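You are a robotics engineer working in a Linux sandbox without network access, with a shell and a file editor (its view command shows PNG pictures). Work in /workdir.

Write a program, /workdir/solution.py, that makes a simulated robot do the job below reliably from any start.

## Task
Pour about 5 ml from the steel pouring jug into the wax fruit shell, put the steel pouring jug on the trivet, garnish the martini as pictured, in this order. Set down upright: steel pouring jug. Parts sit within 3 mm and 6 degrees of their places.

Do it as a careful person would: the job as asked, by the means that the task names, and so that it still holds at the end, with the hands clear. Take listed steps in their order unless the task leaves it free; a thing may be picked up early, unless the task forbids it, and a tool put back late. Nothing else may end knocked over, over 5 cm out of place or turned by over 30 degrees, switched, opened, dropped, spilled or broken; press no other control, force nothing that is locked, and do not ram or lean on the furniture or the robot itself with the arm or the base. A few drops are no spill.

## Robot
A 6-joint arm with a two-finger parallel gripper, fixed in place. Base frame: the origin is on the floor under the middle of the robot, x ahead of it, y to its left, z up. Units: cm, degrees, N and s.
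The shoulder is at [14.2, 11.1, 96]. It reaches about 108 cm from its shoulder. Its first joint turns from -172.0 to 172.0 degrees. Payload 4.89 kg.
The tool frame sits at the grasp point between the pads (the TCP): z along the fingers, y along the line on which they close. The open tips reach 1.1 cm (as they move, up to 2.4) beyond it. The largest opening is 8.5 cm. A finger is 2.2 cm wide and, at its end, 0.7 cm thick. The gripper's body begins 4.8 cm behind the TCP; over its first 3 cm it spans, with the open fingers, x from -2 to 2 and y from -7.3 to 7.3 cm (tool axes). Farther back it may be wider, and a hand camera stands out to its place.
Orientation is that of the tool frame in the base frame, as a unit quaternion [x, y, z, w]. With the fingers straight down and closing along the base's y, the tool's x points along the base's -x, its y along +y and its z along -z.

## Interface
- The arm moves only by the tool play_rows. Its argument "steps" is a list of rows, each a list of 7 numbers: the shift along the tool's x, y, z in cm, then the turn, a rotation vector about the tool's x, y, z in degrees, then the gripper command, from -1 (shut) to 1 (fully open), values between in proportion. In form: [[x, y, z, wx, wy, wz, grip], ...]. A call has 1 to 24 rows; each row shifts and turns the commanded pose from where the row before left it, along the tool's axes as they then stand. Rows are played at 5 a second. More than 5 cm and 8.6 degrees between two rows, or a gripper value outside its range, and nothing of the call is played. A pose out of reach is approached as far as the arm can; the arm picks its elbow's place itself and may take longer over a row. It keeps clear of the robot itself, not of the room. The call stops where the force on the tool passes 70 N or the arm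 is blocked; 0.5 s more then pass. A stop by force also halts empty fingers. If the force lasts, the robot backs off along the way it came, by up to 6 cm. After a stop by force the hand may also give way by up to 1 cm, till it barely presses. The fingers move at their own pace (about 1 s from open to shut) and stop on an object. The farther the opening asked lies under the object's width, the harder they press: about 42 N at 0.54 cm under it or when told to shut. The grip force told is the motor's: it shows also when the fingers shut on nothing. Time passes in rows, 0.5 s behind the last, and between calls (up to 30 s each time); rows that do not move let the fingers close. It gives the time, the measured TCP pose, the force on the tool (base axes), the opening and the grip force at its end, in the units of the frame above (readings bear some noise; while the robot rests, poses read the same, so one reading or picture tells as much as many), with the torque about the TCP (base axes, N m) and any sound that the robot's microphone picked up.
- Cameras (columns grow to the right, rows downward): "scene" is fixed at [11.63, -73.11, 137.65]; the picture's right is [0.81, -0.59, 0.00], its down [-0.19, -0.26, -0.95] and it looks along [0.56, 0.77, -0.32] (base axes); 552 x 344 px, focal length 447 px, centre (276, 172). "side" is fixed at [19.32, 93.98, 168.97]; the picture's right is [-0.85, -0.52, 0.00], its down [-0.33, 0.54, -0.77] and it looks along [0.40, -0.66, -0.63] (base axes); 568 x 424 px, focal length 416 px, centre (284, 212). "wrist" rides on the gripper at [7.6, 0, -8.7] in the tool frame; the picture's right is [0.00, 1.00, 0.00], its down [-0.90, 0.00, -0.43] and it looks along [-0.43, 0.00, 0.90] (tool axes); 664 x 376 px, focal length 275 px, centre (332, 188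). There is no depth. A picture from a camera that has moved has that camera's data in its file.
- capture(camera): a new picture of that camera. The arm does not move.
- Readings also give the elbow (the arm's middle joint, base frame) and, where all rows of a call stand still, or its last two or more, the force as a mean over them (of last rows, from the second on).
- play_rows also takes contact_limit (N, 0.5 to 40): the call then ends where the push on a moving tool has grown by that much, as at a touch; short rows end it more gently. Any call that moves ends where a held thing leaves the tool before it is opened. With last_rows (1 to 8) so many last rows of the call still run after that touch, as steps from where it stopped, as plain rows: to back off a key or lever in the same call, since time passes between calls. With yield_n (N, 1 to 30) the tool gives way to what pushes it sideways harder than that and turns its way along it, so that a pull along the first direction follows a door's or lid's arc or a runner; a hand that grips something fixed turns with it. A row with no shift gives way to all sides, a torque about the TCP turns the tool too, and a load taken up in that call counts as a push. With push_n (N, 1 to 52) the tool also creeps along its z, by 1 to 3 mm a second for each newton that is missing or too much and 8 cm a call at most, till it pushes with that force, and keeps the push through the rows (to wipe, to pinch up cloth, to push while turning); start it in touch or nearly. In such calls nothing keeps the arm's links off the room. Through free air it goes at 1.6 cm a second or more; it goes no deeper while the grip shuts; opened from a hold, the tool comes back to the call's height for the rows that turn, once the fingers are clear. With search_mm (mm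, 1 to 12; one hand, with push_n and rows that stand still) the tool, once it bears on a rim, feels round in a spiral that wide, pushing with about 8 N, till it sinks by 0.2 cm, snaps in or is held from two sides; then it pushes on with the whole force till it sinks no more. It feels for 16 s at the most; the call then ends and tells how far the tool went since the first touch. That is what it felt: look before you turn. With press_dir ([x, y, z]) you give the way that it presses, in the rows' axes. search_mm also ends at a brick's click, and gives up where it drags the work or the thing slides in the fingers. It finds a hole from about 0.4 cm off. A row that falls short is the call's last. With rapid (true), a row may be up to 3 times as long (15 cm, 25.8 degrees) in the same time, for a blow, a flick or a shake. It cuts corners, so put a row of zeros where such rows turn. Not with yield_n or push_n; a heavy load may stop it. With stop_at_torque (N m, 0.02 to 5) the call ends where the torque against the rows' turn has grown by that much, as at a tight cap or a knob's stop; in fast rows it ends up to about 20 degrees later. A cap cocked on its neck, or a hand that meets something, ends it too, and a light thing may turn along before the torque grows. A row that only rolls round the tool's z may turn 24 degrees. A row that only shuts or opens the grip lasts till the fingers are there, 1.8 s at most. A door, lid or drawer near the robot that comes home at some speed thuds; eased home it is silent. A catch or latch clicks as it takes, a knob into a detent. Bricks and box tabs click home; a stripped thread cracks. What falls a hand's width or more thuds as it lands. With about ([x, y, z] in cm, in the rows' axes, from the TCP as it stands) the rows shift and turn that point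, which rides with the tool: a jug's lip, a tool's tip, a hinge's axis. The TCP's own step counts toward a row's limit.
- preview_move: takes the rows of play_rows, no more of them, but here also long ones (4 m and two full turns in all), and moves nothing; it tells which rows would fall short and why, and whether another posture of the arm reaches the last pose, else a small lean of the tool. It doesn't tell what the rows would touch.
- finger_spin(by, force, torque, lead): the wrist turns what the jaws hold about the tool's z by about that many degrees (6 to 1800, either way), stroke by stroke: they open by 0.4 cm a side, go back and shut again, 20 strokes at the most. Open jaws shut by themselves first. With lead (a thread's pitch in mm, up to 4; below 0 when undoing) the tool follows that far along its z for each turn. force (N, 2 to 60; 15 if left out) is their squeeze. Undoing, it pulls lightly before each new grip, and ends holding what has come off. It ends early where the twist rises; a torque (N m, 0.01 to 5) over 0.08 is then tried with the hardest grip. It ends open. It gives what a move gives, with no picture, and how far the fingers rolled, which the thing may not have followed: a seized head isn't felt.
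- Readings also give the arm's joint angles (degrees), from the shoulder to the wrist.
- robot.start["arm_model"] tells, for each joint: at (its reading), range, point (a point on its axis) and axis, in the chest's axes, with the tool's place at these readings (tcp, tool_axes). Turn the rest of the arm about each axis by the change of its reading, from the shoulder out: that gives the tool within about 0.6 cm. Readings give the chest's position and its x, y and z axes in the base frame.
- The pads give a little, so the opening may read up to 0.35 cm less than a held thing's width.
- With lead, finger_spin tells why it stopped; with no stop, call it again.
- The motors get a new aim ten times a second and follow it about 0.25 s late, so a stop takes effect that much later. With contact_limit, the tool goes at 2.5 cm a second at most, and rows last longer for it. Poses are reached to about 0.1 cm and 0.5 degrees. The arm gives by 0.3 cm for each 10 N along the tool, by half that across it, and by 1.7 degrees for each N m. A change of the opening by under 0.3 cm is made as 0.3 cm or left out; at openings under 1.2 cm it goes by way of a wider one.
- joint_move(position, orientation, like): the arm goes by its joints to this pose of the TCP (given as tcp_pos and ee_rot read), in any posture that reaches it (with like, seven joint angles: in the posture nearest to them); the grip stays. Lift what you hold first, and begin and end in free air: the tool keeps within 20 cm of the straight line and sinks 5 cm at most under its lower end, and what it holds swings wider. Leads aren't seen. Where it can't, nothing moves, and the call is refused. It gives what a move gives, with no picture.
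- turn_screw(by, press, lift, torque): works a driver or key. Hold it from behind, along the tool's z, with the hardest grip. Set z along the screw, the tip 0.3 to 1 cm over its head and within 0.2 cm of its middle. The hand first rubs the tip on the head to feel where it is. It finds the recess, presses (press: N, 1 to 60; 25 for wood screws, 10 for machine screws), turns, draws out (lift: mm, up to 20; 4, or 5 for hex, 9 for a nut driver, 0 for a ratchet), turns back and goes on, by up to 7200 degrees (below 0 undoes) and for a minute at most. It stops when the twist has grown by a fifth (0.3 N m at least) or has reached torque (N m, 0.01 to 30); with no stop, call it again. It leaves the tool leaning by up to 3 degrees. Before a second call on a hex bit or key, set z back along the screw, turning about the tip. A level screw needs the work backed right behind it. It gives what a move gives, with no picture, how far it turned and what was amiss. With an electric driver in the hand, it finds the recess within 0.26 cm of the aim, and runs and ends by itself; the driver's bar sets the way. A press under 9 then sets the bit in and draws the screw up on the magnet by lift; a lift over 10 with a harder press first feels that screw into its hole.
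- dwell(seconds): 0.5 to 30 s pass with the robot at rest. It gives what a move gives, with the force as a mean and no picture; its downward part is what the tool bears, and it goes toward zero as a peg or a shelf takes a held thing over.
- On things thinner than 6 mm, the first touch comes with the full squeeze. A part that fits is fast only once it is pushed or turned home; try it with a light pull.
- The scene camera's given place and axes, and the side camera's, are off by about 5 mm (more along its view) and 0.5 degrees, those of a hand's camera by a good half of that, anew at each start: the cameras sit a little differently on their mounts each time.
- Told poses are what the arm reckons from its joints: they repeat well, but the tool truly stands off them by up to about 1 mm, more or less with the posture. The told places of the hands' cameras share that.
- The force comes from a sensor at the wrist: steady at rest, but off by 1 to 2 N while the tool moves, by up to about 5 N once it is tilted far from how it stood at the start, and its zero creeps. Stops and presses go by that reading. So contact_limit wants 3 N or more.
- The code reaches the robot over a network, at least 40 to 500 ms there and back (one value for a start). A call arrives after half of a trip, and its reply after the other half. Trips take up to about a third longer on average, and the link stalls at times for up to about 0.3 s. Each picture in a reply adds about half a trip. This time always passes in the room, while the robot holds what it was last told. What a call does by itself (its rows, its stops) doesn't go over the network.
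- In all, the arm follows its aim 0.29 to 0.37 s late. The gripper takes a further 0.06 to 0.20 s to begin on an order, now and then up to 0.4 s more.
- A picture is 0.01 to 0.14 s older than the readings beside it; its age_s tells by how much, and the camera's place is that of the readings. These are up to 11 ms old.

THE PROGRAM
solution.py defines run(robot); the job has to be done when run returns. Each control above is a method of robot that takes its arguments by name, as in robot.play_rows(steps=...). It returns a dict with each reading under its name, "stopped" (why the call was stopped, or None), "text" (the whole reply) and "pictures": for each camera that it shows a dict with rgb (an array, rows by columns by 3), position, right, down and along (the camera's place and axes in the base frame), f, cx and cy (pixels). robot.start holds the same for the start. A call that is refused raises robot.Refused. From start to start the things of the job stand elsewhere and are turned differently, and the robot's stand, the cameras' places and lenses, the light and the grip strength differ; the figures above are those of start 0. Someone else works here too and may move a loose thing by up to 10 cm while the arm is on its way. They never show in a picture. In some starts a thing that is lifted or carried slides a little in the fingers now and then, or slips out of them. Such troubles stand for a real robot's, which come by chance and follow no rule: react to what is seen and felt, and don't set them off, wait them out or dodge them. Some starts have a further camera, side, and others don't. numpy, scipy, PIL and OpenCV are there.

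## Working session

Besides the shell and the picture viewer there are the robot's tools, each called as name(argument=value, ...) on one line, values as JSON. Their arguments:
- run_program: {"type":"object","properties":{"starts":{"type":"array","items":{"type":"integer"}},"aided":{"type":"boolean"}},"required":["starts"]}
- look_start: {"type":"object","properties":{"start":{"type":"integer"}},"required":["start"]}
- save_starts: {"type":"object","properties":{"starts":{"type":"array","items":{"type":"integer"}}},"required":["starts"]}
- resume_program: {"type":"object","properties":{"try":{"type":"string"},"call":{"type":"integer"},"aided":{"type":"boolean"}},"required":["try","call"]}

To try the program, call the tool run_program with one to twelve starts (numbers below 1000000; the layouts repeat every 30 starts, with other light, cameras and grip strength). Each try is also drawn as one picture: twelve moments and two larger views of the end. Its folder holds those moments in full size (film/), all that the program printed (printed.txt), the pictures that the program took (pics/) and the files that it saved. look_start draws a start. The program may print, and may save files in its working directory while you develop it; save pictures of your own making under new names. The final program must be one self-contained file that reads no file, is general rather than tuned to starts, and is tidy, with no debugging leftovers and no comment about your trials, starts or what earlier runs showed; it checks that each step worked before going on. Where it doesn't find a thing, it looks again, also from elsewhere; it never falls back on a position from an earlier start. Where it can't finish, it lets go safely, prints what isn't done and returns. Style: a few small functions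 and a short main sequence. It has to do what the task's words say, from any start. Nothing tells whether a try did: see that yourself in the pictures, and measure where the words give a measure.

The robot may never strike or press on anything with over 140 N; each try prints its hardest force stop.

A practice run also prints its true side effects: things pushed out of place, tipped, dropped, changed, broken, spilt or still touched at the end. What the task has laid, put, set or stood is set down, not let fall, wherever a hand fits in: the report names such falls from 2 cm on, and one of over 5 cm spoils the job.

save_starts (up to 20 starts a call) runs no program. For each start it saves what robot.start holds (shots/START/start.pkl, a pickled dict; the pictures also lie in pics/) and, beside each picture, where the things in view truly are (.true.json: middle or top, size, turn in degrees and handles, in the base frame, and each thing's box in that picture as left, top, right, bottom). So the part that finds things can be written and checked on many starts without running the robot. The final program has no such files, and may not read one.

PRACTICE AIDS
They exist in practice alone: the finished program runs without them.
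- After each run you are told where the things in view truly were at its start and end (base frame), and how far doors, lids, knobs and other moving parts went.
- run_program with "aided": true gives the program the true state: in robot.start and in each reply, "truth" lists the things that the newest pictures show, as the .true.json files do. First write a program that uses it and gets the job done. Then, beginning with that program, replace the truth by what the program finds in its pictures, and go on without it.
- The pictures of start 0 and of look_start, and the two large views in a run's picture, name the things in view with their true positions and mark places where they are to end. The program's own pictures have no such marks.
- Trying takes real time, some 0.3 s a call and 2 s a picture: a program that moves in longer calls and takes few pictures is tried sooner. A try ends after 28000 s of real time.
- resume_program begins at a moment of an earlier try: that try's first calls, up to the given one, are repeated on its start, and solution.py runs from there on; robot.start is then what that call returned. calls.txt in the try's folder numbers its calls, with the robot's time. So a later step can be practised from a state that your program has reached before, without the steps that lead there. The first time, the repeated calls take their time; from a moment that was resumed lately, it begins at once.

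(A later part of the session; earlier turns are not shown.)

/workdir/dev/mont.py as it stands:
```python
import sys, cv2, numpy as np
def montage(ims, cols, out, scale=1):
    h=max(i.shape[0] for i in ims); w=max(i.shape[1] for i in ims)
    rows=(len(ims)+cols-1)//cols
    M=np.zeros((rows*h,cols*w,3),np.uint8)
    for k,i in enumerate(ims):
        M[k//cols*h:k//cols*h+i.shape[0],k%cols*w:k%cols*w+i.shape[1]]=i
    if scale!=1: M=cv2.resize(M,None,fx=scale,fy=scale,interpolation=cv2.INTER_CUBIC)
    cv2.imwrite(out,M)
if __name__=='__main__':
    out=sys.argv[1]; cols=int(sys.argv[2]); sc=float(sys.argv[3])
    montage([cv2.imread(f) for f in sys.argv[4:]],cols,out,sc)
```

```bash
cd /workdir && cat src/25_vision.py src/30_things.py
```

```text
# ---------------------------------------------------------------- pictures and outline fitting

MOUNT = pose((7.62, 0, -8.64), np.array([[0, 1, 0], [-.9028, 0, -.4301], [-.4301, 0, .9028]]).T)
SHADES = dict(  # weights of the logarithms of red, green and blue
    dark=(-.33, -.33, -.33), light=(.33, .33, .33), pale=(-.6, .1, .9), grey=(-1.1, 0, 1.3), steel=(-1, -.2, .7), black=(-.6, -.3, .3),
    pink=(1, -2.1, 1.1), mint=(-1.2, 1.9, -.6), green=(-.9, 1.3, -.4), yellow=(.5, .5, -1), red=(.9, -.9, 0), brown=(.1, -.9, .3),
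    violet=(.3, -1.5, 1.2), straw=(-2.4, 3.3, -.7))


def sample(image, uv):
    """Interpolated picture values at pixel places of any shape."""
    flat = uv.reshape(-1, 2).astype(np.float32)
    padded = np.vstack([flat, np.zeros((512 - len(flat) % 512, 2), np.float32)]).reshape(-1, 512, 2)
    values = cv2.remap(image, padded, None, cv2.INTER_LINEAR, borderMode=cv2.BORDER_REPLICATE)
    return values.reshape(-1, *image.shape[2:])[:len(flat)].reshape(uv.shape[:-1] + image.shape[2:])


def told_tool(picture):
    """The tool pose that goes with a wrist picture."""
    axes = np.array([picture["right"], picture["down"], picture["along"]]).T
    return pose(picture["position"], Rotation.from_matrix(axes).as_matrix()) @ inv(MOUNT)


def finger_pieces(opening):
    """Convex pieces that cover the fingers in a wrist picture."""
    tip, y = tip_reach(opening), opening / 2
    pad = block((-1.12, 1.12), (y, y + .75), (tip - 3.8, tip))
    back = np.vstack([block((-.8, .8), (y + .7, y + 1.3), (tip - 4, tip - .6)), block((-1, 1), (y, y + 2.4), (tip - 5, tip - 3.8))])
    link = np.vstack([block((-2, 2), (y + .2, y + 2.9), (tip - 5.5, tip - 3.7)), block((-2, 2), (y * .4, y * .5 + 5.2), (-7.4, -6))])
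    body = block((-2, 2), (-4, 4), (-7.4, -4.8))
    return [piece * [1, side, 1] for piece in (pad, back, link) for side in (1, -1)] + [body]


class View:
    """A wrist picture, the pose of the tool that took it and the mask of what the hand leaves free."""

    def __init__(self, picture, tool, opening, mount):
        self.tool, self.f, self.centre = tool, picture["f"], np.array([picture["cx"], picture["cy"]]) - .5
        self.log, self.shades, self.floor = np.log(picture["rgb"].astype(np.float32) + 12), {}, 0.
        self.remount(mount)
        self.free = np.pad(np.ones(np.subtract(self.log.shape[:2], 6), np.float32), 3)
        self.free = self.behind(tool, finger_pieces(opening)).free

    def remount(self, mount):
        self.mount, self.camera = mount, self.tool @ mount

    def behind(self, T, pieces):
        """The same view without what some convex pieces hide."""
        view, cover = copy.copy(self), np.zeros_like(self.free)
        for piece in pieces:
            cv2.fillConvexPoly(cover, cv2.convexHull(self.project(apply(T, piece)).round().astype(np.int32)), 1)
        view.free = self.free * (1 - cv2.dilate(cover, np.ones((5, 5))))
        return view

    def project(self, points, camera=None):
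        q = apply(inv(self.camera if camera is None else camera), points)
        return q[..., :2] / np.maximum(q[..., 2:], .5) * self.f + self.centre

    def shade(self, name, blur=.7):
        key = name.strip("±_"), blur
        if key not in self.shades:
            self.shades[key] = cv2.GaussianBlur(self.log @ np.float32(SHADES[key[0]]), None, blur)
        return self.shades[key]


def moved(T, looks):
    return [(shade, [apply(T, piece) for piece in pieces]) for shade, pieces in looks]


def outline(view, T, pieces, spacing, covers):
    """Points (in the thing's frame), outward picture normals and pixels along the outline of a union of convex pieces."""
    hulls, points, normals, owners = [], [], [], []
    for k, piece in enumerate([*pieces, *covers]):
        uv = view.project(apply(T, piece)).astype(np.float32)
        order = cv2.convexHull(uv, returnPoints=False)[:, 0]
        order = np.r_[order, order[0]]
        sides = np.diff(uv[order], axis=0)
        run = np.r_[0, np.cumsum(np.linalg.norm(sides, axis=1))]
        at = np.linspace(0, run[-1], int(np.clip(run[-1] / spacing, 8, 300)), endpoint=False) + 1e-3
        side_normals = unit(sides[:, ::-1] * [1, -1])
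        hulls.append((side_normals, np.sum(side_normals * uv[order[:-1]], 1)))
        points.append(np.array([np.interp(at, run, c) for c in piece[order].T]).T)
        normals.append(side_normals[np.searchsorted(run, at).clip(1, len(sides)) - 1])
        owners.append(np.full(len(at), k))
    points, normals, owners = map(np.concatenate, (points, normals, owners))
    uv = view.project(apply(T, points))
    shown = (owners < len(pieces)) & (apply(T, points)[:, 2] > view.floor)
    for k, (side_normals, offsets) in enumerate(hulls):
        shown &= (owners == k) | ((uv @ side_normals.T - offsets).max(1) > .3)
    return points[shown], normals[shown], uv[shown]


def edges(view, T, looks, spacing=2.5, masked=True):
    """For each look (shade, pieces) of a thing that shows: its number, its shade and its outline.

    A shade with ± may be stronger or weaker than its background; one with _ lies behind the first look."""
    for k, (shade, pieces) in enumerate(looks):
        found = outline(view, T, pieces, spacing, looks[0][1] * ("_" in shade))
        shown = sample(view.free, found[2]) > (.9 if masked else -1)
        if shown.sum() > 2:
            yield k, shade, *(part[shown] for part in found)


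def edge_offsets(view, shade, normals, uv, reach):
    """How far along each normal the nearest strong edge lies, and how clear it is (0 to 1)."""
    steps = np.arange(-reach - 1, reach + 1.01, .5)
    places = uv[:, None] + steps[:, None] * normals[:, None]
    profile = ndimage.uniform_filter1d(sample(view.shade(shade), places), 3, axis=0, mode="nearest")
    drop = (profile[:, :-4] - profile[:, 4:]) * (sample(view.free, places[:, 2:-2]) > .9)
    drop, steps = abs(drop) if "±" in shade else drop, steps[2:-2]
    best = (drop * np.exp(-.5 * (steps / reach) ** 2))[:, 1:-1].argmax(1) + 1
    left, peak, right = (drop[np.arange(len(uv)), best + k] for k in (-1, 0, 1))
    fine = .25 * (right - left) / np.maximum(2 * peak - left - right, 1e-6)
    return steps[best] + fine.clip(-.5, .5), np.clip(peak / .12 - .15, 0, 1) * (abs(fine) < .5)


def motion(project):
    """Pixel motion per unit of each of the six pose steps."""
    return (np.stack([project(D) for D in SMALL_STEPS], -1) - project(np.eye(4))[..., None]) * 1e2


SMALL_STEPS = [nudge(step) for step in np.eye(6) * 1e-2]


def refine(looks, T, views, slack, reaches=(5, 4, 3, 2, 2), mount_slack=None):
    """Fit a thing's pose to the edges in the views; slack is how far it may move along and about its own axes.

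    With mount_slack the views' camera may move on the hand, too. Gives the share of the outline on edges and the pose."""
    start, mount, swell = T, views[0].mount, np.eye(len(looks))
    prior = 1 / np.maximum(np.r_[slack, mount_slack or [0] * 6, [.15] * len(looks)], 1e-4) ** 2
    for reach in reaches:
        rows, found = [], []
        for view in views:
            for k, shade, points, normals, uv in edges(view, T, looks):
                by_thing = motion(lambda D: view.project(apply(T @ D, points)))
                by_mount = motion(lambda D: view.project(apply(T, points), view.tool @ D @ view.mount)) if mount_slack else 0 * by_thing
                rows.append(np.c_[np.einsum("nk,nkj->nj", normals, np.dstack([by_thing, by_mount])), swell[[k] * len(uv)]])
                found.append(edge_offsets(view, shade, normals, uv, reach))
        if not rows:
            return 0., start
        rows, (offsets, clear) = np.vstack(rows), np.hstack(found)
        so_far = np.r_[step_of(inv(start) @ T), step_of(views[0].mount @ inv(mount)), [0] * len(looks)]
        step = np.zeros(len(prior))
        for scale in reach * np.array([.7, .5, .4, .35, .35]):
            weights = clear / (1 + ((offsets - rows @ step) / scale) ** 2) ** 2
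            step = np.linalg.solve(rows.T * weights @ rows + np.diag(prior), rows.T @ (weights * offsets) - prior * so_far)
        T = T @ nudge(step[:6])
        for view in views if mount_slack else ():
            view.remount(nudge(step[6:12]) @ view.mount)
    return np.mean(clear * (abs(offsets - rows @ step) < 1.2)), T


def scan(looks, T, views, offsets, blur):
    """Score a pose at each world offset by the edges along its outline. Gives the best score and pose."""
    total, count = np.zeros((2, len(offsets)))
    for view in views:
        if sample(view.free, view.project(apply(T, looks[0][1][0]).mean(0) + offsets)).any() or len(views) < 4:
            for _, shade, points, normals, _ in edges(view, T, looks, 3 * blur, masked=False):
                uv, image = view.project(apply(T, points) + offsets[:, None]), view.shade(shade, blur * .7)
                drop, seen = sample(image, uv - blur * normals) - sample(image, uv + blur * normals), sample(view.free, uv)
                total += (np.tanh((abs(drop) - .03 if "±" in shade else drop) / .15) * seen).sum(1)
                count += seen.sum(1) * .8 + .2 * len(points)
    scores = total / (count + 15)
    return scores.max(), pose(offsets[scores.argmax()]) @ T


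def best(scored, count=1):
    return sorted(scored, key=lambda pair: -pair[0])[:count]


def lattice(reach, step, axes=(X, Y)):
    """Offsets within a reach along some axes."""
    steps = np.array(list(itertools.product(np.arange(-(reach // step), reach // step + 1) * step, repeat=len(axes))))
    return steps[np.linalg.norm(steps, axis=1) <= reach] @ np.array(axes)


def mount_by_pads(view):
    """The camera's place on the hand, from where it sees the open pads."""
    face = np.array([[x * side, 4.29, z] for x, z in ((1.12, -2.7), (1.12, .7), (.79, 1.11)) for side in (1, -1)])
    pad = np.vstack([face, face + [0, .11, 0]])
    looks, bare = [("dark", [pad, pad * [1, -1, 1]])], copy.copy(view)
    bare.free = np.float32(np.indices(view.free.shape)[0] < view.project(apply(view.tool, [1.1, 4.3, -2.1]))[1])
    guess = scan(looks, view.tool, [bare], lattice(1.1, .15, (X, Y, Z)), 2)[1]
    return inv(refine(looks, guess, [bare], [.3, .3, .3, 0, 0, 0])[1]) @ view.tool @ view.mount


# ---------------------------------------------------------------- the things, each in a frame at the middle of its foot

@dataclass(eq=False)
class Thing:
    name: str
    solids: list                # slabs and cones that cover it
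    middle: tuple = (0, 0, 0)   # the point to look at
    looks: list = ()            # (shade, convex pieces) pairs
    rough_looks: list = ()      # the same from afar or when it lies, where they differ
    yaws: list = (0,)           # the turns that tell its upright poses apart
    falls: list = ()            # the ways it lies when it has fallen over
    slack: tuple = (0, 0, 5)    # how freely it tilts and turns when upright
    sunk: float = 0.            # how much of its foot a slot may hide
    size: float = 2.            # about half its width
    grips: list = ()            # (cost, tool pose, width)
    pose: np.ndarray = None

    def centre(self):
        return apply(self.pose, self.middle)

    def pieces(self):
        return [skin([solid])[:, :3] for solid in self.solids]


def grips(point, width, azimuths, leans, depth=0., ideal=0.):
    """Ways to hold a thing with the finger tips a depth beyond a point; a positive lean raises the camera."""
    reach = shift(z=depth - tip_reach(width))
    return [(abs(lean - ideal) / 40, pose(point) @ turn(Z, azimuth) @ FINGERS_DOWN @ turn(Y, lean) @ reach, width)
            for azimuth in azimuths for lean in leans]


def petals(count, foot, reach, top):
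    oval = ring(1, n=14)
    along = (1 + oval[:, 0]) / 2
    petal = np.c_[.1 + (reach - .1) * along, .54 * oval[:, 1], foot + (top - foot) * along]
    return [apply(turn(Z, 360 / count * k), petal) for k in range(count)]


def swirl_lobes():
    profile = (1.53, 0), (1.7, .3), (1.66, .85), (1.18, 1.38), (.3, 2), (0, 2), (0, 0)
    lobe = np.array([apply(turn(Z, angle - 13 * z), [radius * share, 0, z])
                     for radius, z in profile for angle, share in ((-22.5, .83), (-8, .96), (0, 1), (8, .96), (22.5, .83))])
    return [apply(turn(Z, 45 * k), lobe) for k in range(8)]


def uneven_ring(radii, z):
    return ring(np.interp(np.linspace(0, len(radii), 48, endpoint=False), range(len(radii)), radii, period=len(radii)), z)


def rounded_plate(half_x, half_y, radius, z):
    corner = ring(radius, z, n=24)
    return corner + np.sign(corner[:, :2].round(6)) @ [[half_x - radius, 0, 0], [0, half_y - radius, 0]]


ALL_ROUND = range(0, 360, 15)
LIP = np.array([6., 0, 15.5])
BOARD_TOP, MARTINI_TOP, TRIVET_TOP, WICK_TOP = 1.8, 15.9, 1.8, 8.4
SHELL_WALL = np.array([2.1, 2.04, 2, 2.1, 2.07, 2.22, 2.23, 2.05, 2.15, 2.16, 2.17, 2.11, 2.15, 2.17, 2.17, 2.13])
SHELL_MOUTH = np.array([1.47, 1.47, 1.42, 1.42, 1.47, 1.42, 1.26, 1.5, 1.43, 1.35, 1.34, 1.35, 1.35, 1.41, 1.41, 1.45])

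jug = Thing(
    "steel pouring jug", [cone(5.2, 5.2, 0, 15.5), cone(.5, 1.4, 12.5, 15.5, (4.6, 0)), slab(2.3, 1.2, 3.2, 14.3, (-7.4, 0))], (0, 0, 15.5),
    [("steel", [np.vstack([ring(5.2, 15.5, n=96), LIP + [0, .33, 0], LIP - [0, .33, 0]])]),
     ("±steel", [np.array([[x, y, z] for x, z in ((-5.6, 13.8), (-7.4, 14.25), (-8.9, 13)) for y in (-1.2, 1.2)])])],
    yaws=range(0, 360, 6), size=6,
    grips=[grip for side in (1, -1) for grip in grips(apply(turn(Z, side * 133), (5.1, 0, 13.8)), .6, [side * 223], [30], 1.9)])
shell = Thing(
    "wax fruit shell", [cone(1.7, 2.2, 0, 2.1)], (0, 0, 2),
    [("grey", [np.vstack([uneven_ring(SHELL_WALL * share, z) for share, z in ((.75, .2), (.91, .8), (1, 1.5), (1, 1.98))])]),
     ("dark", [uneven_ring(SHELL_MOUTH, 2.07)])],
    yaws=range(0, 360, 20), grips=grips((0, 0, 1.5), 4.2, ALL_ROUND, (0, -15, 15), .7))
trivet = Thing("trivet", [cone(9, 9, 0, TRIVET_TOP)], (0, 0, TRIVET_TOP), [("steel", [lathe((8.9, .9), (8.9, TRIVET_TOP))])], slack=(0, 0, 0), size=9)
board = Thing(
    "serving board", [slab(12, 7, 0, BOARD_TOP)], (0, 0, BOARD_TOP),
    [("±brown", [rounded_plate(12, 7, 1.5, BOARD_TOP)]), ("dark", [ring(3.88, BOARD_TOP - .03, (-6, 1))]),
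     ("dark", [ring(1.92, BOARD_TOP - .03, (6, 3))]), ("dark", [ring(.24, BOARD_TOP - .03, (.9, -4.1), 16)]),
     ("dark", [block((4.97, 10.23), (-4.41, -3.99), [BOARD_TOP - .03])])],
    [("brown", [np.vstack([rounded_plate(12, 7, 1.5, z) for z in (0, BOARD_TOP)])])], range(0, 360, 4), size=10)
martini = Thing(
    "martini candle",
    [cone(3.7, 3.7, 0, .4), cone(.4, .4, 0, 9), cone(.7, 3.8, 8.7, 13.5), cone(3.8, 4.85, 13.5, 16.4), cone(.1, .1, 16, 17.1)], (0, 0, 14),
    [("light", [ring(4.5, MARTINI_TOP)]), ("dark", [block((-2.88, -2.12), (-2.47, .47), [MARTINI_TOP - .04])]),
     ("dark", [ring(.38, MARTINI_TOP - .04, (-1.2, 2.8), 16)]), ("±dark", [ring(1.6, MARTINI_TOP - .04, (2.4, 0))])],
    [("yellow", [lathe((.7, 9), (3.87, 13.8))]), ("_grey", [lathe((3.87, 13.8), (4.6, MARTINI_TOP - .1))])],
    range(0, 360, 10), [turn(Y, 86)], size=5, grips=grips((0, 0, 6), .76, ALL_ROUND, (-56, -62, -68, 70, 80, 90), 1.5, -64))
shot = Thing(
    "shot glass candle", [cone(1.85, 2.15, 0, 5.75), cone(.1, .1, 5.7, WICK_TOP)], (0, 0, 4.5),
    [("pink", [ring(2.06, 5.7)]), ("_pink", [ring(1.78, .84)]), ("mint", [lathe((.105, 5.9), (.105, WICK_TOP - .04), n=8)])],
    [("pink", [lathe((1.78, .84), (2.08, 5.7))])],
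    falls=[turn(Y, 86)], slack=(.3, .3, 0), size=2.5, grips=grips((0, 0, 4.6), 4.2, ALL_ROUND, (0, -20, 20, -45, 45, -60, 60), 1.1))
swirl = Thing(
    "wax cream swirl", [cone(1.6, 1.6, 0, .9), cone(1.6, .3, .9, 2)], (0, 0, 1), [("pale", swirl_lobes()), ("dark", [ring(.17, 1.92, n=12)])],
    yaws=(0, 15, 30), falls=[turn(Y, 35) @ turn(Z, roll) for roll in (0, 22)], grips=grips((0, 0, .6), 3.2, range(-8, 352, 45), (0, -15, 15, -30, 30), .35))
blossom = Thing(
    "wax jasmine blossom", [cone(.17, .17, 0, 2.6), cone(.4, 1.8, 2.6, 3.4), cone(1.8, 1.3, 3.4, 4)], (0, 0, 3),
    [("grey", petals(6, 2.7, 1.86, 3.45) + [lathe((.2, 2.85), (1.08, 3.8), n=12)]), ("_green", [lathe((.1, 0), (.16, .12), (.16, 2.55), n=12)]),
     ("yellow", [lathe((.37, 3.15), (.18, 3.6), n=12)])],
    yaws=range(0, 60, 15), falls=[turn(Y, tilt) @ turn(Z, roll) for tilt in (43, 65) for roll in (0, 30)], slack=(3, 3, 8), sunk=1.1,
    grips=grips((0, 0, 3.4), 3.3, range(0, 360, 30), (-45, -30, -15, 0, 15, 30, 45), .8, -30))
sign = Thing(
    "name sign", [slab(2.5, .15, 0, 4)], (0, 0, 2.5), [("black", [block((-2.5, 2.5), (-.15, .15), (0, 4))])],
    yaws=range(0, 180, 12), falls=[turn(X, 90)], slack=(2, .5, 5), sunk=1., size=2.5, grips=grips((0, 0, 2.8), .3, (0, 180), (0, -15, 15, -30, 30), .7))
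lime = Thing(
    "wax lime slice", [slab(1.7, .3, 0, 3.4)], (0, 0, 1.7),
    [("green", [apply(shift(z=1.7) @ turn(X, 90), lathe((1.68, -.2), (1.68, .2), (1.45, -.36), (1.45, .36)))])],
    yaws=range(0, 180, 15), falls=[turn(X, 90)], slack=(2, 0, 5), sunk=.7, grips=grips((0, 0, 2.3), .6, (0, 180), (0, -15, 15, -30, 30), .6))
straw = Thing(
    "striped wax straw", [cone(.3, .3, 0, 8)], (0, 0, 5),
    [("violet", [lathe((.29, 0), (.29, 8), n=12)]), ("red", [lathe((.29, 7.3), (.29, 8), n=12)])],
    falls=[turn(Y, 90)], slack=(2, 2, 0), sunk=1.2, grips=grips((0, 0, 6.2), .6, ALL_ROUND, (0, -20, 20, -45, 45), 1.4))
garnish_board = Thing(
    "garnish board", [slab(12, 12, 0, 1.4)], (0, 0, 1.4), [("straw", [rounded_plate(12, 12, 1, 1.4)])], yaws=range(0, 90, 4), size=12)
leaflet = Thing(
    "leaflet", [slab(1, 21.5, 0, 30, (.6, 0)), slab(4, 21.5, 4, 20, (5, 0))], (0, 0, 0), [("pale", [block([0], (-21, 21), (0, 29.7))])], size=12)
workshop = Thing(  # the fittings round the work, from the trivet's place
    "workshop", [slab(13, 20, 0, 14, (11, -33)), slab(40, 20, 0, 3, (0, -30)), slab(10, 20, 0, 24, (24, -15)), slab(10, 99, 0, 80, (42, 50)),
                 slab(7.5, 1.8, 0, 1.6, (.4, 32)), slab(11, 9, 0, 3, (1.5, 108)), slab(20, 20, 0, 16, (24, 137)), slab(20, 20, 0, 6, (9, 147))])
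LOOSE = [jug, shell, martini, shot, swirl, blossom, sign, lime, straw]
THINGS = LOOSE + [board, trivet, garnish_board, leaflet, workshop]


def space(*without, extra=()):
    return Space([(thing.pose, thing.solids) for thing in THINGS if thing.pose is not None and thing not in without] + list(extra))
```

```bash
cd /workdir && cat src/40_hand.py src/50_find.py dev/spy.py dev/e7.py dev/e8.py
```

```text
# ---------------------------------------------------------------- moving and looking

class Trouble(Exception):
    """A step did not work."""


class Arm:
    """The robot, with what it holds (held) and that thing's pose in the tool frame (hold)."""

    def __init__(self, robot):
        self.robot, self.asked, self.mount, self.held, self.hold = robot, FULL_OPEN, MOUNT, None, None
        self.note(robot.start)
        self.aim = self.tool
        self.picture_offset = pose((self.tool - told_tool(robot.start["pictures"]["wrist"]))[:3, 3])

    def note(self, reading):
        self.reading, self.opening = reading, float(np.clip(reading["opening"], 0, FULL_OPEN))
        self.tool = pose(reading["tcp_pos"], Rotation.from_quat(reading["ee_rot"]).as_matrix())

    def play(self, path, **options):
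        """Follow a list of poses. Tells whether the arm came through without a stop."""
        for part in (path[i:i + 24] for i in range(0, len(path), 24)):
            rows = [[*map(float, step_of(inv(a) @ b)), self.asked / FULL_OPEN * 2 - 1] for a, b in zip([self.aim] + part, part)]
            self.note(self.robot.play_rows(steps=rows, **options))
            lag = step_of(inv(part[-1]) @ self.tool)
            self.aim = self.tool if self.reading["stopped"] else part[-1] @ nudge(lag / 4 / max(1, np.linalg.norm(lag[:3])))
            if self.reading["stopped"]:
                return False
        return True

    def move(self, T, pace=1., **options):
        return self.play(line(self.aim, T, pace, eased=True), **options)

    def grip(self, opening):
        self.asked = float(np.clip(opening, 0, FULL_OPEN))
        self.play([self.aim])

    def look(self):
        picture = self.robot.capture(camera="wrist")["pictures"]["wrist"]
        return View(picture, self.picture_offset @ told_tool(picture), self.opening, self.mount)

    def load(self):
        return carried(self.hold, skin(self.held.solids)) if self.held else np.zeros((0, 4))

    def travel(self, T, pace=1.):
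        """Go to a pose by a way that is clear."""
        legs = route(self.aim, T, self.opening, self.load(), space(self.held), pace)
        if legs is None:
            raise Trouble("no clear way for the arm")
        if not all(self.play(part) for part in (legs if self.held else [sum(legs, [])])):
            raise Trouble(f"the arm was stopped: {self.reading['stopped']}")


def detours(A, B):
    """Lists of poses to pass between A and B, the plain ones first."""
    def away(T, back, height):
        T = T @ shift(z=-back)
        T = shift(z=max(0, height - T[2, 3])) @ T
        wrist = apply(T, -HAND * Z) - SHOULDER
        return pose(-unit(wrist * [1, 1, 0]) * 1.2 * max(0, np.linalg.norm(wrist) - 86)) @ T
    yield []
    for height, back in itertools.product((0, 101, 106, 112, 118, 125), (0, 5, 11)):
        yield [away(A, back, height), away(B, back, height)]
    dice = np.random.default_rng(0)
    for spread in np.linspace(0, 12, 300):
        middle = dice.uniform((36, -15, 112), (60, 55, 130))
        a, b = (shift(*dice.uniform(-spread, spread, 2)) @ away(T, dice.uniform(0, 12), dice.uniform(95, 122)) for T in (A, B))
        yield [a, b] if dice.random() < .5 else [a, pose(middle, (a if dice.random() < .5 else b)[:3, :3]), b]


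def route(A, B, opening, load, obstacles, pace):
    """Legs (lists of poses) of a clear way from A to B, or None."""
    ends = [obstacles.room(T, opening, load) - .15 for T in (A, B)]

    def clear(T):
        need = min(1.2, *(end + np.linalg.norm((T - P)[:3, 3]) / 12 for end, P in zip(ends, (A, B))))
        return obstacles.room(T, opening, load) > max(need, -5)

    @functools.cache
    def leg(ends_as_bytes):
        a, b = np.frombuffer(ends_as_bytes).reshape(2, 4, 4)
        for extra_turn in (0, 360) if apart(a, b)[1] > 60 else (0,):
            if all(map(clear, line(a, b, .6, extra_turn)[::-1])):
                return line(a, b, pace, extra_turn, eased=len(load) > 0) if apart(a, b).max() > .01 else []

    for between in detours(A, B):
        if all(map(clear, between)):
            legs = list(itertools.takewhile(lambda found: found is not None,
                                            (leg(np.array(pair).tobytes()) for pair in itertools.pairwise([A, *between, B]))))
            if len(legs) == len(between) + 1:
                return legs


def viewpoints(arm, centre, distance, bearings=((-26, -7), (0, -21), (26, -7))):
    """Clear tool poses of one orientation that show a point at the given places in the picture (degrees right and down)."""
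    obstacles, load, rays = space(arm.held), arm.load(), unit(np.c_[np.tan(np.radians(bearings)), np.ones(len(bearings))])
    options = []
    for azimuth, lean, sway, farther in itertools.product(range(0, 360, 30), (0, -20, 20, 40), (0, -20, 20, -35, 35), (0, 3, 7, 12, 20)):
        facing = pose(centre) @ turn(Z, azimuth) @ FINGERS_DOWN @ turn(Y, lean) @ turn(X, sway)
        options.append((apart(arm.aim, facing)[1] / 90 + (abs(lean) + abs(sway)) / 50 + farther / 3, facing, distance + farther))
    for _, facing, reach in sorted(options, key=lambda option: option[0]):
        poses = [facing @ pose(-apply(MOUNT, ray * reach)) for ray in rays]
        if all(obstacles.room(T, arm.opening, load) > 1.2 for T in poses):
            return poses
    raise Trouble("no place to look from")


def views_from(arm, poses):
    views = []
    for T in poses:
        arm.travel(T)
        views.append(arm.look())
    return views


# ---------------------------------------------------------------- finding things

def ways_to_rest(thing):
    """Upright and fallen: the looks, the turns and the slack in tilt and turn."""
    yield thing.looks, [turn(Z, yaw) for yaw in thing.yaws], thing.slack
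    if thing.falls:
        turns = [turn(Z, heading) @ fall for fall in thing.falls for heading in range(0, 360, 15)]
        yield thing.rough_looks or thing.looks, turns, (6, 6, 8 * (len(thing.falls) > 1))


def unhidden(views, thing):
    """The views without what other things in front of a thing hide."""
    for view in views:
        depth = apply(inv(view.camera), thing.centre())[2] + (thing.size > 8) * 30
        for other in LOOSE:
            if other is not thing and other.pose is not None and 3 < apply(inv(view.camera), other.centre())[2] < depth - .5:
                view = view.behind(other.pose, other.pieces())
        yield view


def above_slot(views, thing, T):
    views = [copy.copy(view) for view in views]
    for view in views:
        view.floor = T[2, 3] + thing.sunk + .15 if thing.sunk and tilt_of(T) < 20 else 0.
    return views


def fit(thing, views, reach=1.2):
    """The support and the pose of the best fit of a thing, in any of its ways to rest, near where it is thought to be."""
    views, found = list(unhidden(views, thing)), []
    for fallen, (looks, turns, slack) in enumerate(ways_to_rest(thing)):
        poses = [pose(thing.centre()) @ R @ inv(pose(thing.middle)) for R in turns]
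        shown = above_slot(views, thing, poses[0])
        for _, T in best([scan(looks, T, shown, lattice(reach, reach / 3.1, (X, Y, Z)), 3) for T in poses], 3):
            support, T = refine(looks, T, shown, [.4, .4, .4, *slack], (7, 5, 4, 3, 2, 2))
            found.append((support * (1 if not fallen else .95 if tilt_of(T) > 15 else .7), T))
    return best(found)[0]


def sweep(thing, views, places, count=5):
    """The supports and poses of the likeliest finds of a thing around some places (x, y), on the table or on a board."""
    step, blur = (.4, 2) if thing.size < 4 else (.7, 3) if thing.size < 8 else (1, 4)
    offsets = np.vstack([lattice(7, step) + height * Z for height in ((.2, 1.4) if thing in LOOSE[2:] else (0,))])
    found, kept, others = [], [], space(thing, board, garnish_board, trivet)
    for _, turns, _ in ways_to_rest(thing):
        poses = [R @ inv(pose(thing.middle)) for R in turns[::2 if len(turns) < 30 else 3]]
        poses = [shift(z=TABLE - apply(T, np.vstack(thing.pieces()))[:, 2].min()) @ T for T in poses]
        shown = above_slot(views, thing, poses[0])
        for x, y in places:
            found += best([scan(thing.rough_looks or thing.looks, shift(x, y) @ T, shown, offsets, blur) for T in poses], 2)
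    for _, thing.pose in best(found, len(found)):
        new = all(np.linalg.norm(thing.centre() - apply(T, thing.middle)) > 2.5 for _, T in kept)
        if new and len(kept) < count and others.gap(np.r_[thing.centre(), 0][None]) > .5:
            kept.append(fit(thing, views, max(1.2, step * 2.5)))
    thing.pose = None
    return best(kept, count)


def around(centre, reach):
    return centre[:2] + lattice(reach, 9.8)[:, :2]

import pickle,time,json
np.set_printoptions(precision=2,suppress=True,linewidth=200)
class Spy:
    def __init__(s,robot):
        s.t=0; s.r=robot; s.start=robot.start; s.Refused=robot.Refused; s.truth={}; s.last=robot.start; s.note(robot.start); s.n=0; s.tag=''; s.calls=0; s.t0=time.time()
    def note(s,rep):
        s.t=rep.get('time_s',getattr(s,'t',0)+.4)
        for t in rep.get('truth',[]): s.truth[t['name']]=t
    def capture(s,camera):
        rep=s.r.capture(camera=camera); s.note(rep); s.n+=1; s.calls+=1
        arm=getattr(s,'arm',None)
        extra=dict(mount=arm.mount,offset=arm.picture_offset,held=arm.held and arm.held.name,hold=arm.hold,poses={t.name:t.pose for t in THINGS}) if arm else {}
        pickle.dump(dict(rep,t=s.t,tag=s.tag,last={k:v for k,v in s.last.items() if k not in('pictures','truth')},all=s.truth,**extra),open(f'v{s.n:03d}.pkl','wb'))
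        return rep
    def __getattr__(s,name):
        def call(**kw):
            s.last=getattr(s.r,name)(**kw); s.note(s.last); s.calls+=1
            return s.last
        return call
def from_truth(spy):
    T=spy.truth
    for th in THINGS:
        t=T.get(th.name)
        if t and 'centre' in t and 'size' in t:
            th.pose=pose(t['centre'])@turn(Z,t['yaw'])@turn(Y,t['tilt'])@shift(z=-t['size'][2]/2)
            if th is jug: th.pose=th.pose@shift(2.15)
            if th is lime: th.pose=th.pose@turn(Z,90)
    c=T['trivet'].get('top') or T['trivet']['centre']
    trivet.pose=surroundings.pose=shift(c[0],c[1],90); leaflet.pose=shift(c[0]-8.5,c[1]+61,90)@turn(Y,24)
    if sign.pose is not None: garnish_board.pose=sign.pose@shift(-6.5,8.5,-.4)
PADS = shift(z=.5)
def fit_hold(arm, view, looks, slack, reaches=(7, 5, 3, 2, 2)):
    T, support = refine(moved(inv(PADS) @ arm.hold, looks), view.tool @ PADS, [view], slack, reaches)
    arm.hold = inv(view.tool) @ T @ inv(PADS) @ arm.hold
    return support
LEVELS = np.arange(.35, 2.05, .02)
RADII = np.interp(LEVELS, (.35, .6, .9, 1.1, 1.5, 1.8, 2.05), (.4, .8, 1.08, 1.18, 1.3, 1.36, 1.41))
VOLUMES = np.cumsum(np.pi * RADII ** 2 * .02)
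def wall_colours(view,S):
    wall = np.array([ring(r, z) for r, z in zip(RADII, LEVELS)])
    eye = apply(inv(S), view.camera[:3, 3])
    mouth = wall + (eye - wall) * ((2.1 - wall[..., 2:]) / (eye[2] - wall[..., 2:]))
    uv = view.project(apply(S, wall))
    shown = (np.linalg.norm(mouth[..., :2], axis=-1) < 1.25) & (sample(view.free, uv) > .9)
    return np.where(shown, sample(view.shade("yellow", 1.2), uv), np.nan)
def wax_in_shell(view, S, empty):
    rise = wall_colours(view,S) - np.nanmedian(empty)
    votes = np.nansum(np.tanh((rise - .12) / .06), axis=1)
    gain = np.cumsum(votes)
    return VOLUMES[gain.argmax()] if gain.max() > 10 else 0.
def run(robot):
    spy=Spy(robot); arm=Arm(spy); spy.arm=arm
    if len(spy.truth)<11: spy.capture('scene')
    from_truth(spy); arm.mount=mount_by_pads(arm.look()); target=TARGET.get(spy.truth[jug.name]['centre'][0],4.6)
    spy.tag='shell'; V=views_from(arm,viewpoints(arm,shell.centre(),15)); shell.pose,s=refine(shell.looks,shell.pose,V,shell.slack)
    free=space(jug); opts=[]
    def at(yaw,side,th,above=0):
        z=max(3.1,.8+15.5*np.cos(np.radians(th))-.45*np.sin(np.radians(th)))+above
        return pose(shell.pose[:3,3])@turn(Z,yaw)@shift(-.25+(above>0)*min(4,.7*(z-3.1)),side*.75,z)@turn(Y,th)@turn(Z,side*18)@pose(-LIP)
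    for (_,G,w),s in zip(jug.grips,(1,-1)):
        load=carried(inv(G),skin(jug.solids)); r=min(free.room(jug.pose@G@shift(z=-b),2.4) for b in (0,7))
        for y in range(0,360,15):
            if min(r,*(free.room(at(y,s,*a)@G,.6,load) for a in ((0,2.5),(35,2.5),(68,2.5),(76,),(86,))))>.3:
                opts.append((abs(wrap(y-bearing(shell.pose[:,3]-jug.pose[:,3]))),y,G,s))
    _,yaw,G,side=min(opts,key=lambda o:o[0]); print(yaw,side,target)
    arm.grip(2.4); arm.travel(jug.pose@G@shift(z=-7.5)); arm.move(jug.pose@G,.5)
    arm.grip(0); arm.held,arm.hold=jug,inv(arm.tool)@jug.pose
    arm.move(shift(z=3)@arm.aim,.3); spy.tag='up'; fit_hold(arm,arm.look(),[jug.looks[0],('yellow',[ring(4.95,.9)])],[.15,.05,.1,1,1.5,2],(14,10,7,5,3,2,2))
    def P(*a): return at(yaw,side,*a)@inv(arm.hold)
    def tip(a,b): arm.play([P(a+(b-a)*s,2.5) for s in np.sin(np.linspace(0,np.pi/2,int(abs(b-a)/2.5)+3)[1:])**2])
    def gauge():
        for a,th in ((0,25),(25,45)):
            tip(a,th); arm.note(spy.dwell(seconds=3)); spy.tag='gauge'; arm.look()
        tip(45,68)
    arm.travel(P(0,2.5),.7); gauge()
    spy.tag='above'; v=arm.look(); fit_hold(arm,v,jug.looks[:1],[.03,.02,.03,.3,.3,.3])
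    def bare(v): return v.behind(v.tool@arm.hold,jug.looks[0][1])
    def shell_in(v): return refine(shell.looks,shell.pose,[v],[.1,.1,.02,0,0,0])
    arm.move(P(78),.3); arm.note(spy.dwell(seconds=10)); arm.move(P(68,2.5),.3); tip(68,0); gauge()
    th=79.; arm.move(P(th-3),.3); spy.tag='pour'; v=bare(arm.look()); empty=wall_colours(v,shell_in(v)[0]); ml=0
    for k in range(40):
        arm.play([P(th-1.5)]+[P(th)]*5+[P(th-1.5)]+[P(th-3)]*5)
        v=bare(arm.look()); S,s=shell_in(v); before,ml=ml,wax_in_shell(v,S,empty)
        print('%.1f th %.2f tilt %.2f ml %.2f sup %.2f'%(spy.t,th,tilt_of(arm.tool@arm.hold),ml,s),(S-shell.pose)[:3,3],file=open('pour.txt','a'))
        if ml>=target or th>88: break
        th+=.4 if ml==0 else .1*(ml-before)+.2*(ml-before<.4)
    print('poured %.2f'%ml,th)
    arm.move(P(68,2.5),.3); tip(68,0); gauge()
    # deliberate spill beside the shell
    A=pose(-7*turn(Z,yaw)[:3,0]+[0,0,1.])
    arm.move(A@P(68,2.5),.3); arm.move(A@P(86.5),.3); arm.note(spy.dwell(seconds=12)); spy.tag='spill'; arm.look(); arm.move(A@P(68,2.5),.3); arm.move(P(68,2.5),.3); tip(68,0); gauge(); tip(68,0)
    spy.tag='back'; fit_hold(arm,arm.look(),[jug.looks[0],('yellow',[ring(4.95,.9)])],[.15,.05,.1,1,1.5,2])
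    load=arm.load(); opts=[trivet.pose@shift(z=1.8)@turn(Z,y)@inv(arm.hold) for y in range(0,360,15)]
    T=min((T for T in opts if min(free.room(T,2.4),free.room(shift(z=3)@T,2.4,load),free.room(T@shift(z=-7),2.4))>1),key=lambda T:apart(T,arm.aim)[1])
    arm.travel(shift(z=3)@T,.7); arm.move(shift(z=-.5)@T,.2,contact_limit=5); print('down',round(arm.tool[2,3]-T[2,3],2))
    arm.grip(2.4); arm.held=None; jug.pose=arm.tool@arm.hold; arm.move(arm.aim@shift(z=-7))
    spy.tag='full'; views_from(arm,viewpoints(arm,shell.centre(),13,((-36,-7),(0,-26),(36,-7))))
TARGET={62.8:2.,62.1:3.3,66.4:4.6,51.6:4.6,58.2:5.6}
def overview_poses():
    return [pose(SHOULDER) @ turn(Z, azimuth) @ shift(46, 0, 26) @ FINGERS_DOWN for azimuth in (-25, 0, 25, 50)]
def run(robot):
    spy=Spy(robot); arm=Arm(spy); spy.arm=arm
    spy.tag='survey'; V=[]
    for T in overview_poses():
        arm.move(T); V.append(arm.look())
    M=[step_of(mount_by_pads(v)@inv(MOUNT)) for v in V]; arm.mount=nudge(np.median(M,0))@MOUNT
    if len(spy.truth)<11: spy.capture('side')
    from_truth(spy); C={}
    for th in (martini,shot,swirl,blossom):
        t=spy.truth[th.name]; C[th]=np.array(t['centre'])+[0,0,.6*(th is blossom)]
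        if th is martini and t['tilt']<10: C[th]=th.centre()
        if t['tilt']>10: r={martini:10,shot:5}.get(th,2.5); th.pose=shift(*t['centre'][:2],90); th.solids=[cone(r,r,0,r)]
    spy.tag='near'; views_from(arm,viewpoints(arm,garnish_board.centre(),34,((-18,-10),(0,-16),(18,-10))))
    for th,d in ((martini,22),(shot,17),(swirl,15),(blossom,15)):
        spy.tag=th.name
        try: views_from(arm,viewpoints(arm,C[th],d))
        except Trouble as e: print(th.name,e)
    arm.travel(overview_poses()[2])
```

```bash
cd /workdir && cat dev/util.py dev/f5.py dev/mock.py dev/show.py; ls shots/0 shots/0/pics; cat shots/0/pics/*wrist*.true.json | head -c 2500; ls runs/016_start10 | head -60
```

```text
import sys,pickle,glob,time,json,os
sys.path.insert(0,'/workdir/dev')
from mont import montage
from scipy.spatial.distance import cdist
for _f in sorted(glob.glob('/workdir/src/[1-8]*.py')): exec(open(_f).read())
np.set_printoptions(precision=3,suppress=True,linewidth=200)
def loadv(d,tag=None):
    V=[]
    for f in sorted(glob.glob(f'/workdir/runs/{d}/v*.pkl')):
        r=pickle.load(open(f,'rb')); c=r['pictures']['wrist']
        if tag and r['tag']!=tag: continue
        R=np.array([c['right'],c['down'],c['along']]).T; u,_,vt=np.linalg.svd(R)
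        V.append(dict(C=pose(c['position'],u@vt),rgb=c['rgb'],r=r,tag=r['tag'],truth=r.get('all')))
    return V
def prj(C,P):
    q=apply(inv(C),P); return q[...,:2]/q[...,2:]*275+[331.5,187.5]
def ortho(v,T,xr,yr,k,D=np.eye(4)):
    x,y=np.meshgrid(np.arange(*xr,1/k),np.arange(yr[1],yr[0],-1/k))
    u=prj(v['C']@D,apply(T,np.dstack([x,y,0*x]))).astype(np.float32)
    return cv2.remap(v['rgb'][...,::-1].copy(),u[...,0],u[...,1],cv2.INTER_CUBIC)
def grid(im,xr,yr,k,s=1):
    im=im.copy()
    for x in np.arange(np.ceil(xr[0]),xr[1],s):
        for y in np.arange(np.ceil(yr[0]),yr[1],s):
            cv2.circle(im,(int(round((x-xr[0])*k)),int(round((yr[1]-y)*k))),2 if x%5==0 and y%5==0 else 1,(0,0,255) if x==0 or y==0 else (0,255,0),-1)
    return im
def views_of(d,tag=None,mount=None):
    out=[]
    for v in loadv(d,tag):
        r=v['r']; L=r.get('last') or dict(tcp_pos=(v['C']@inv(MOUNT))[:3,3],opening=8.5); w=View(r['pictures']['wrist'],pose(L['tcp_pos'],told_tool(r['pictures']['wrist'])[:3,:3]),L['opening'],MOUNT if mount is None else mount); w.rgb=v['rgb']; w.truth=v['truth'] or {t['name']:t for t in r.get('truth',[])}; w.tag=v['tag']; out.append(w)
    return out
def vortho(v,T,xr,yr,k):
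    x,y=np.meshgrid(np.arange(*xr,1/k),np.arange(yr[1],yr[0],-1/k))
    u=v.project(apply(T,np.dstack([x,y,0*x]))).astype(np.float32)
    return cv2.remap(v.rgb[...,::-1].copy(),u[...,0],u[...,1],cv2.INTER_CUBIC)
def overlay(v,T,looks,size=400,pad=1.25,dots=True):
    P=np.vstack([p for _,ps in looks for p in ps]); u=v.project(apply(T,P)); c=(u.max(0)+u.min(0))/2; k=size/max((u.max(0)-u.min(0)).max()*pad,40)
    M=np.array([[-k,0,size/2+k*c[0]],[0,-k,size/2+k*c[1]]])
    im=cv2.warpAffine(v.rgb[...,::-1].copy(),M,(size,size),flags=cv2.INTER_CUBIC)
    im=(255*(im/255)**.8).astype(np.uint8)
    if dots:
      for _,sh,p,n,uv in edges(v,T,looks):
        o,cl=edge_offsets(v,sh,n,uv,2)
        for a,b,g in zip(uv,o,cl):
            cv2.circle(im,tuple((16*(M[:,:2]@a+M[:,2])).round().astype(int)),20,(0,255,0) if g>.4 and abs(b)<1 else (0,0,255),-1,cv2.LINE_AA,4)
    return im
def report(looks,T,V):
    for sh,ps in looks:
        A=[];b=[];w=[]
        for v in V:
            for _,s,p,n,uv in edges(v,T,[(sh,ps)]):
                o,cl=edge_offsets(v,s,n,uv,2.5); J=np.einsum('nk,nkj->nj',n,motion(lambda D:v.project(apply(T@D,p)))[...,:3])
                z=apply(inv(v.camera),apply(T,p))[:,2]
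                A.append(np.c_[J,275/z]);b.append(o);w.append(cl)
        if not A: continue
        A,b,w=map(np.concatenate,(A,b,w)); x=np.zeros(4)
        for s in (2,1,.7,.5,.5):
            W=w/(1+((b-A@x)/s)**2)**2; x=np.linalg.solve(A.T*W@A+np.eye(4),A.T@(W*b))
        print('   ',sh,'at',ps[0].mean(0).round(2),'shift',x[:3],'grow %.3f'%x[3],'support %.2f'%np.mean(w*(abs(b-A@x)<1)),'rms %.2f'%np.sqrt(np.sum(W*(b-A@x)**2)/W.sum()))
def rounded(a,b,r,z,c=(0,0)):
    p=ring(r,z,n=24); return p+np.sign(p*[1,1,0]+[1e-6,1e-6,0])*[a-r,b-r,0]+[*c,0]
def fitmodel(make,par,sets,slack,reaches=(6,5,4,3,3,2,2,2),pr=.3,fixed=()):
    """make(**par)->looks; sets: list of [T,views]; optimises par and poses (pieces keep vertex identity)"""
    names=[k for k in par if k not in fixed]; par=dict(par); p0=dict(par); T0=[s[0] for s in sets]
    for reach in reaches:
        L=make(**par); Ld=[make(**{**par,k:par[k]+.01}) for k in names]
        A=[];b=[];w=[]; n=len(names)+6*len(sets)
        for si,(T,V) in enumerate(sets):
            for v in V:
                for li,(sh,ps) in enumerate(L):
                    E=[e for e in edges(v,T,L) if e[0]==li]
                    if not E: continue
                    p,nr,uv=E[0][2:]
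                    allp=np.vstack(ps); D=cdist(p,allp); idx=np.argsort(D,1)[:,:2]; wd=1/(np.take_along_axis(D,idx,1)+1e-6); wd/=wd.sum(1,keepdims=True)
                    J=np.zeros((len(p),n))
                    for j,l2 in enumerate(Ld):
                        dp=((np.vstack(l2[li][1])-allp)[idx]*wd[...,None]).sum(1)
                        J[:,j]=np.sum(nr*(v.project(apply(T,p+dp))-uv),1)*100
                    J[:,len(names)+6*si:len(names)+6*si+6]=np.einsum('nk,nkj->nj',nr,motion(lambda D:v.project(apply(T@D,p))))
                    o,cl=edge_offsets(v,sh,nr,uv,reach); A.append(J);b.append(o);w.append(cl)
        A,b,w=map(np.concatenate,(A,b,w)); sl=[slack]*len(sets) if np.ndim(slack)==1 else slack
        prior=1/np.maximum(np.r_[[pr]*len(names),np.ravel(sl)],1e-4)**2
        sofar=np.r_[[par[k]-p0[k] for k in names],np.ravel([step_of(inv(a)@s[0]) for a,s in zip(T0,sets)])]; x=np.zeros(n)
        for s in reach*np.array([.8,.6,.4,.3,.3]):
            W=w/(1+((b-A@x)/s)**2)**2; x=np.linalg.solve(A.T*W@A+np.diag(prior),A.T@(W*b)-prior*sofar)
        for j,k in enumerate(names): par[k]+=x[j]
        for si,s in enumerate(sets): s[0]=s[0]@nudge(x[len(names)+6*si:][:6])
    print({k:round(float(v),3) for k,v in par.items()},'support %.2f'%np.mean(w*(abs(b-A@x)<1)))
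    for a,s in zip(T0,sets): print('   ',step_of(inv(a)@s[0]))
    return par
def BOARD_(bx=-6,by=1,br=3.9,sx=6,sy=3,sr=1.93,hx=.9,hy=-4.1,hr=.25,lx=7.6,ly=-4.2,ll=2.63,lw=.21):
    return [('±brown',[rounded(12,7,1.5,1.8)]),('dark',[ring(br,1.8,(bx,by))]),('dark',[ring(sr,1.8,(sx,sy))]),('dark',[ring(hr,1.8,(hx,hy))]),('dark',[block((lx-ll,lx+ll),(ly-lw,ly+lw),[1.8])])]


def load(d,i):
    r=pickle.load(open(f'/workdir/runs/{d}/v{i:03d}.pkl','rb')); p=r['pictures']['wrist']
    v=View(p,r['offset']@told_tool(p),r['last'].get('opening',8.5),r['mount']); v.rgb=p['rgb']; v.r=r; v.tag=r['tag']; v.i=i; v.truth=r['all']; return v
def loadall(d,pre=''):
    out=[]
    for f in sorted(glob.glob(f'/workdir/runs/{d}/v*.pkl')):
        r=pickle.load(open(f,'rb'))
        if 'wrist' in r['pictures'] and r['tag'].startswith(pre): out.append(load(d,int(f[-7:-4])))
    return out
exec(open('dev/util.py').read())
import collections
exec(os.environ.get('PRE',''))
R=collections.defaultdict(list); TT=collections.Counter()
for d in sorted(glob.glob('runs/016_*')):
    A=loadall(d[5:]); V=[v for v in A if v.tag in('survey','near')]; T=A[-1].truth; c=T['trivet'].get('top') or T['trivet']['centre']; G=A[-1].r['poses'][garnish_board.name][:3,3]
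    workshop.pose=shift(c[0],c[1],90)
    for th in THINGS:
        if not any(a in th.name for a in sys.argv[1:]): continue
        t0=time.time(); mid=np.zeros(3)
        if th is garnish_board: p=G
        else:
            t=T[th.name]; p=np.array(t.get('centre') or t['top']); mid=np.array([-2.15*(th is jug),0,t['size'][-1]/2])
        if th in(jug,shell,trivet,board,garnish_board): tiles=[(x,y) for x in np.arange(38,95,9.8) for y in np.arange(-42,75,9.8)]; W=V[:4]
        else: tiles=around(G,28 if th is martini else 22); W=V[2:]
        S=sweep(th,W,tiles,5)
        C=np.array([apply(Q,mid) for _,Q in S]); sc=np.array([s for s,_ in S])
        e=np.linalg.norm((C-p)[:,:2],axis=1); good=e<(3 if th in (martini,board,garnish_board,jug) else 2); ok=np.flatnonzero(good)
        R[th.name].append('%d(%.1f %2d/%2d)'%(ok[0],e[ok[0]],100*sc[ok[0]],100*np.r_[sc[~good],0][0]) if len(ok) else '--'); TT[th.name]+=time.time()-t0
for k,v in R.items(): print('%-10s %.1fs'%(k[-10:],TT[k]/12),' '.join(v))
import pickle,json,glob,sys,os,numpy as np
from scipy.spatial.transform import Rotation as Rot
def truth_of(k):
    T={}
    for f in sorted(glob.glob(f'/workdir/shots/{k}/pics/*.true.json'))+sorted(glob.glob(f'/workdir/shots/{k}/*.true.json')):
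        j=json.load(open(f))
        for t in (j if isinstance(j,list) else j.get('things',j.get('truth'))): T[t['name']]=t
    return list(T.values())
class Mock:
    class Refused(Exception): pass
    def __init__(s,k,G):
        s.G=G; s.start=pickle.load(open(f'/workdir/shots/{k}/start.pkl','rb')); s.start['truth']=truth_of(k); s.t=0; s.o=8.5; s.pics=0
        s.T=G['pose'](s.start['tcp_pos'],Rot.from_quat(s.start['ee_rot']).as_matrix())
    def rep(s,stopped=None): return dict(time_s=s.t,tcp_pos=s.T[:3,3].copy(),ee_rot=Rot.from_matrix(s.T[:3,:3]).as_quat(),opening=s.o,gripper_force=30,force=[0,0,0],stopped=stopped,text='')
    def play_rows(s,steps,**k):
        assert 1<=len(steps)<=24
        for r in steps:
            assert np.linalg.norm(r[:3])<=5 and np.linalg.norm(r[3:6])<=8.6 and -1<=r[6]<=1,r
            s.T=s.T@s.G['nudge'](np.array(r[:6])); s.o=(r[6]+1)*4.25; s.t+=.2
            if s.G['joints'](s.T) is None: print('UNREACHABLE',s.T[:3,3])
        s.t+=.8; return s.rep()
    def dwell(s,seconds): s.t+=seconds; return s.rep()
    def capture(s,camera):
        C=s.T@s.G['MOUNT']; s.pics+=1
        p=dict(s.start['pictures']['wrist'],position=C[:3,3],right=C[:3,0],down=C[:3,1],along=C[:3,2])
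        return dict(pictures={camera:p},stopped=None)
if __name__=='__main__':
    import runpy,time
    os.makedirs('/tmp/mock',exist_ok=True); os.chdir('/tmp/mock'); time.sleep=lambda s:None
    for k in sys.argv[1:]:
        G=runpy.run_path('/workdir/solution.py'); m=Mock(int(k),G); G['run'](m); print('start',k,'t',round(m.t),'pics',m.pics)
exec(open('dev/util.py').read())
d=sys.argv[1]; ids=[int(a) for a in sys.argv[2].split(',')]; cols=int(sys.argv[3]); sc=float(sys.argv[4])
ims=[]
for i in ids:
    r=pickle.load(open(f'runs/{d}/v{i:03d}.pkl','rb')); im=list(r['pictures'].values())[0]['rgb'][...,::-1].copy(); cv2.putText(im,f"{i} {r['tag']}",(5,18),0,.6,(0,0,255),2); ims.append(im)
montage(ims,cols,'dev/m.png',sc)
shots/0:
pics
start.pkl

shots/0/pics:
000_scene.json
000_scene.png
000_scene.true.json
000_side.json
000_side.png
000_side.true.json
000_wrist.json
000_wrist.png
000_wrist.true.json
{"time_s": 0.0, "things": [{"name": "steel pouring jug", "centre": [66.4, -9.8, 97.8], "size": [14.8, 10.4, 15.5], "yaw": -167.0, "tilt": 0, "foot_top_z": [90.0, 105.5], "handles": [[73.5, -8.2, 100.0]], "box": [278, 214, 345, 319]}, {"name": "wax fruit shell", "centre": [63.3, 5.3, 91.1], "size": [4.3, 4.3, 2.1], "yaw": -75.0, "tilt": 0, "foot_top_z": [90.0, 92.1], "box": [382, 225, 403, 244]}, {"name": "trivet", "top": [86.5, -29.5, 91.8], "size": [12.2, 12.2], "yaw": -90.0}, {"name": "serving board", "centre": [63.7, 20.5, 90.9], "size": [24.0, 14.0, 1.8], "yaw": -157.0, "tilt": 0, "foot_top_z": [90.0, 91.8], "box": [418, 173, 509, 273]}, {"name": "martini candle", "centre": [70.6, 62.6, 99.9], "size": [9.7, 9.6, 17.1], "yaw": 78.0, "tilt": 0, "foot_top_z": [91.4, 108.5], "box": [636, 247, 664, 275]}, {"name": "shot glass candle", "centre": [68.3, 43.2, 95.6], "size": [4.3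, 4.3, 8.4], "yaw": -48.0, "tilt": 0, "foot_top_z": [91.4, 99.8], "box": [561, 246, 605, 283]}, {"name": "wax cream swirl", "centre": [60.7, 47.3, 92.4], "size": [3.2, 3.2, 2.0], "yaw": -26.0, "tilt": 0, "foot_top_z": [91.4, 93.4], "box": [596, 216, 617, 232]}, {"name": "name sign", "centre": [57.0, 47.1, 92.4], "size": [5.0, 0.3, 4.0], "yaw": -93.0, "tilt": 0, "foot_top_z": [90.4, 94.4], "box": [598, 205, 639, 215]}, {"name": "wax jasmine blossom", "centre": [51.4, 60.9, 91.0], "size": [3.6, 3.6, 4.0], "yaw": -121.0, "tilt": 65, "foot_top_z": [88.1, 93.8]}, {"name": "wax lime slice", "centre": [59.2, 62.5, 92.4], "size": [0.6, 3.4, 3.4], "yaw": -93.0, "tilt": 0, "foot_top_z": [90.7, 94.1]}, {"name": "striped wax straw", "centre": [73.9, 44.3, 94.2], "size": [0.6, 0.6, 8.0], "yaw": -93.0, "tilt": 0, "foot_top_z": [90.2, 98.2], "box": [563, 272, 592, 298]}]}calls.txt
film
film.png
pics
printed.txt
solution.py
v001.pkl
v002.pkl
v003.pkl
v004.pkl
v005.pkl
v006.pkl
v007.pkl
v008.pkl
v009.pkl
v010.pkl
v011.pkl
v012.pkl
v013.pkl
v014.pkl
v015.pkl
v016.pkl
v017.pkl
v018.pkl
v019.pkl
```

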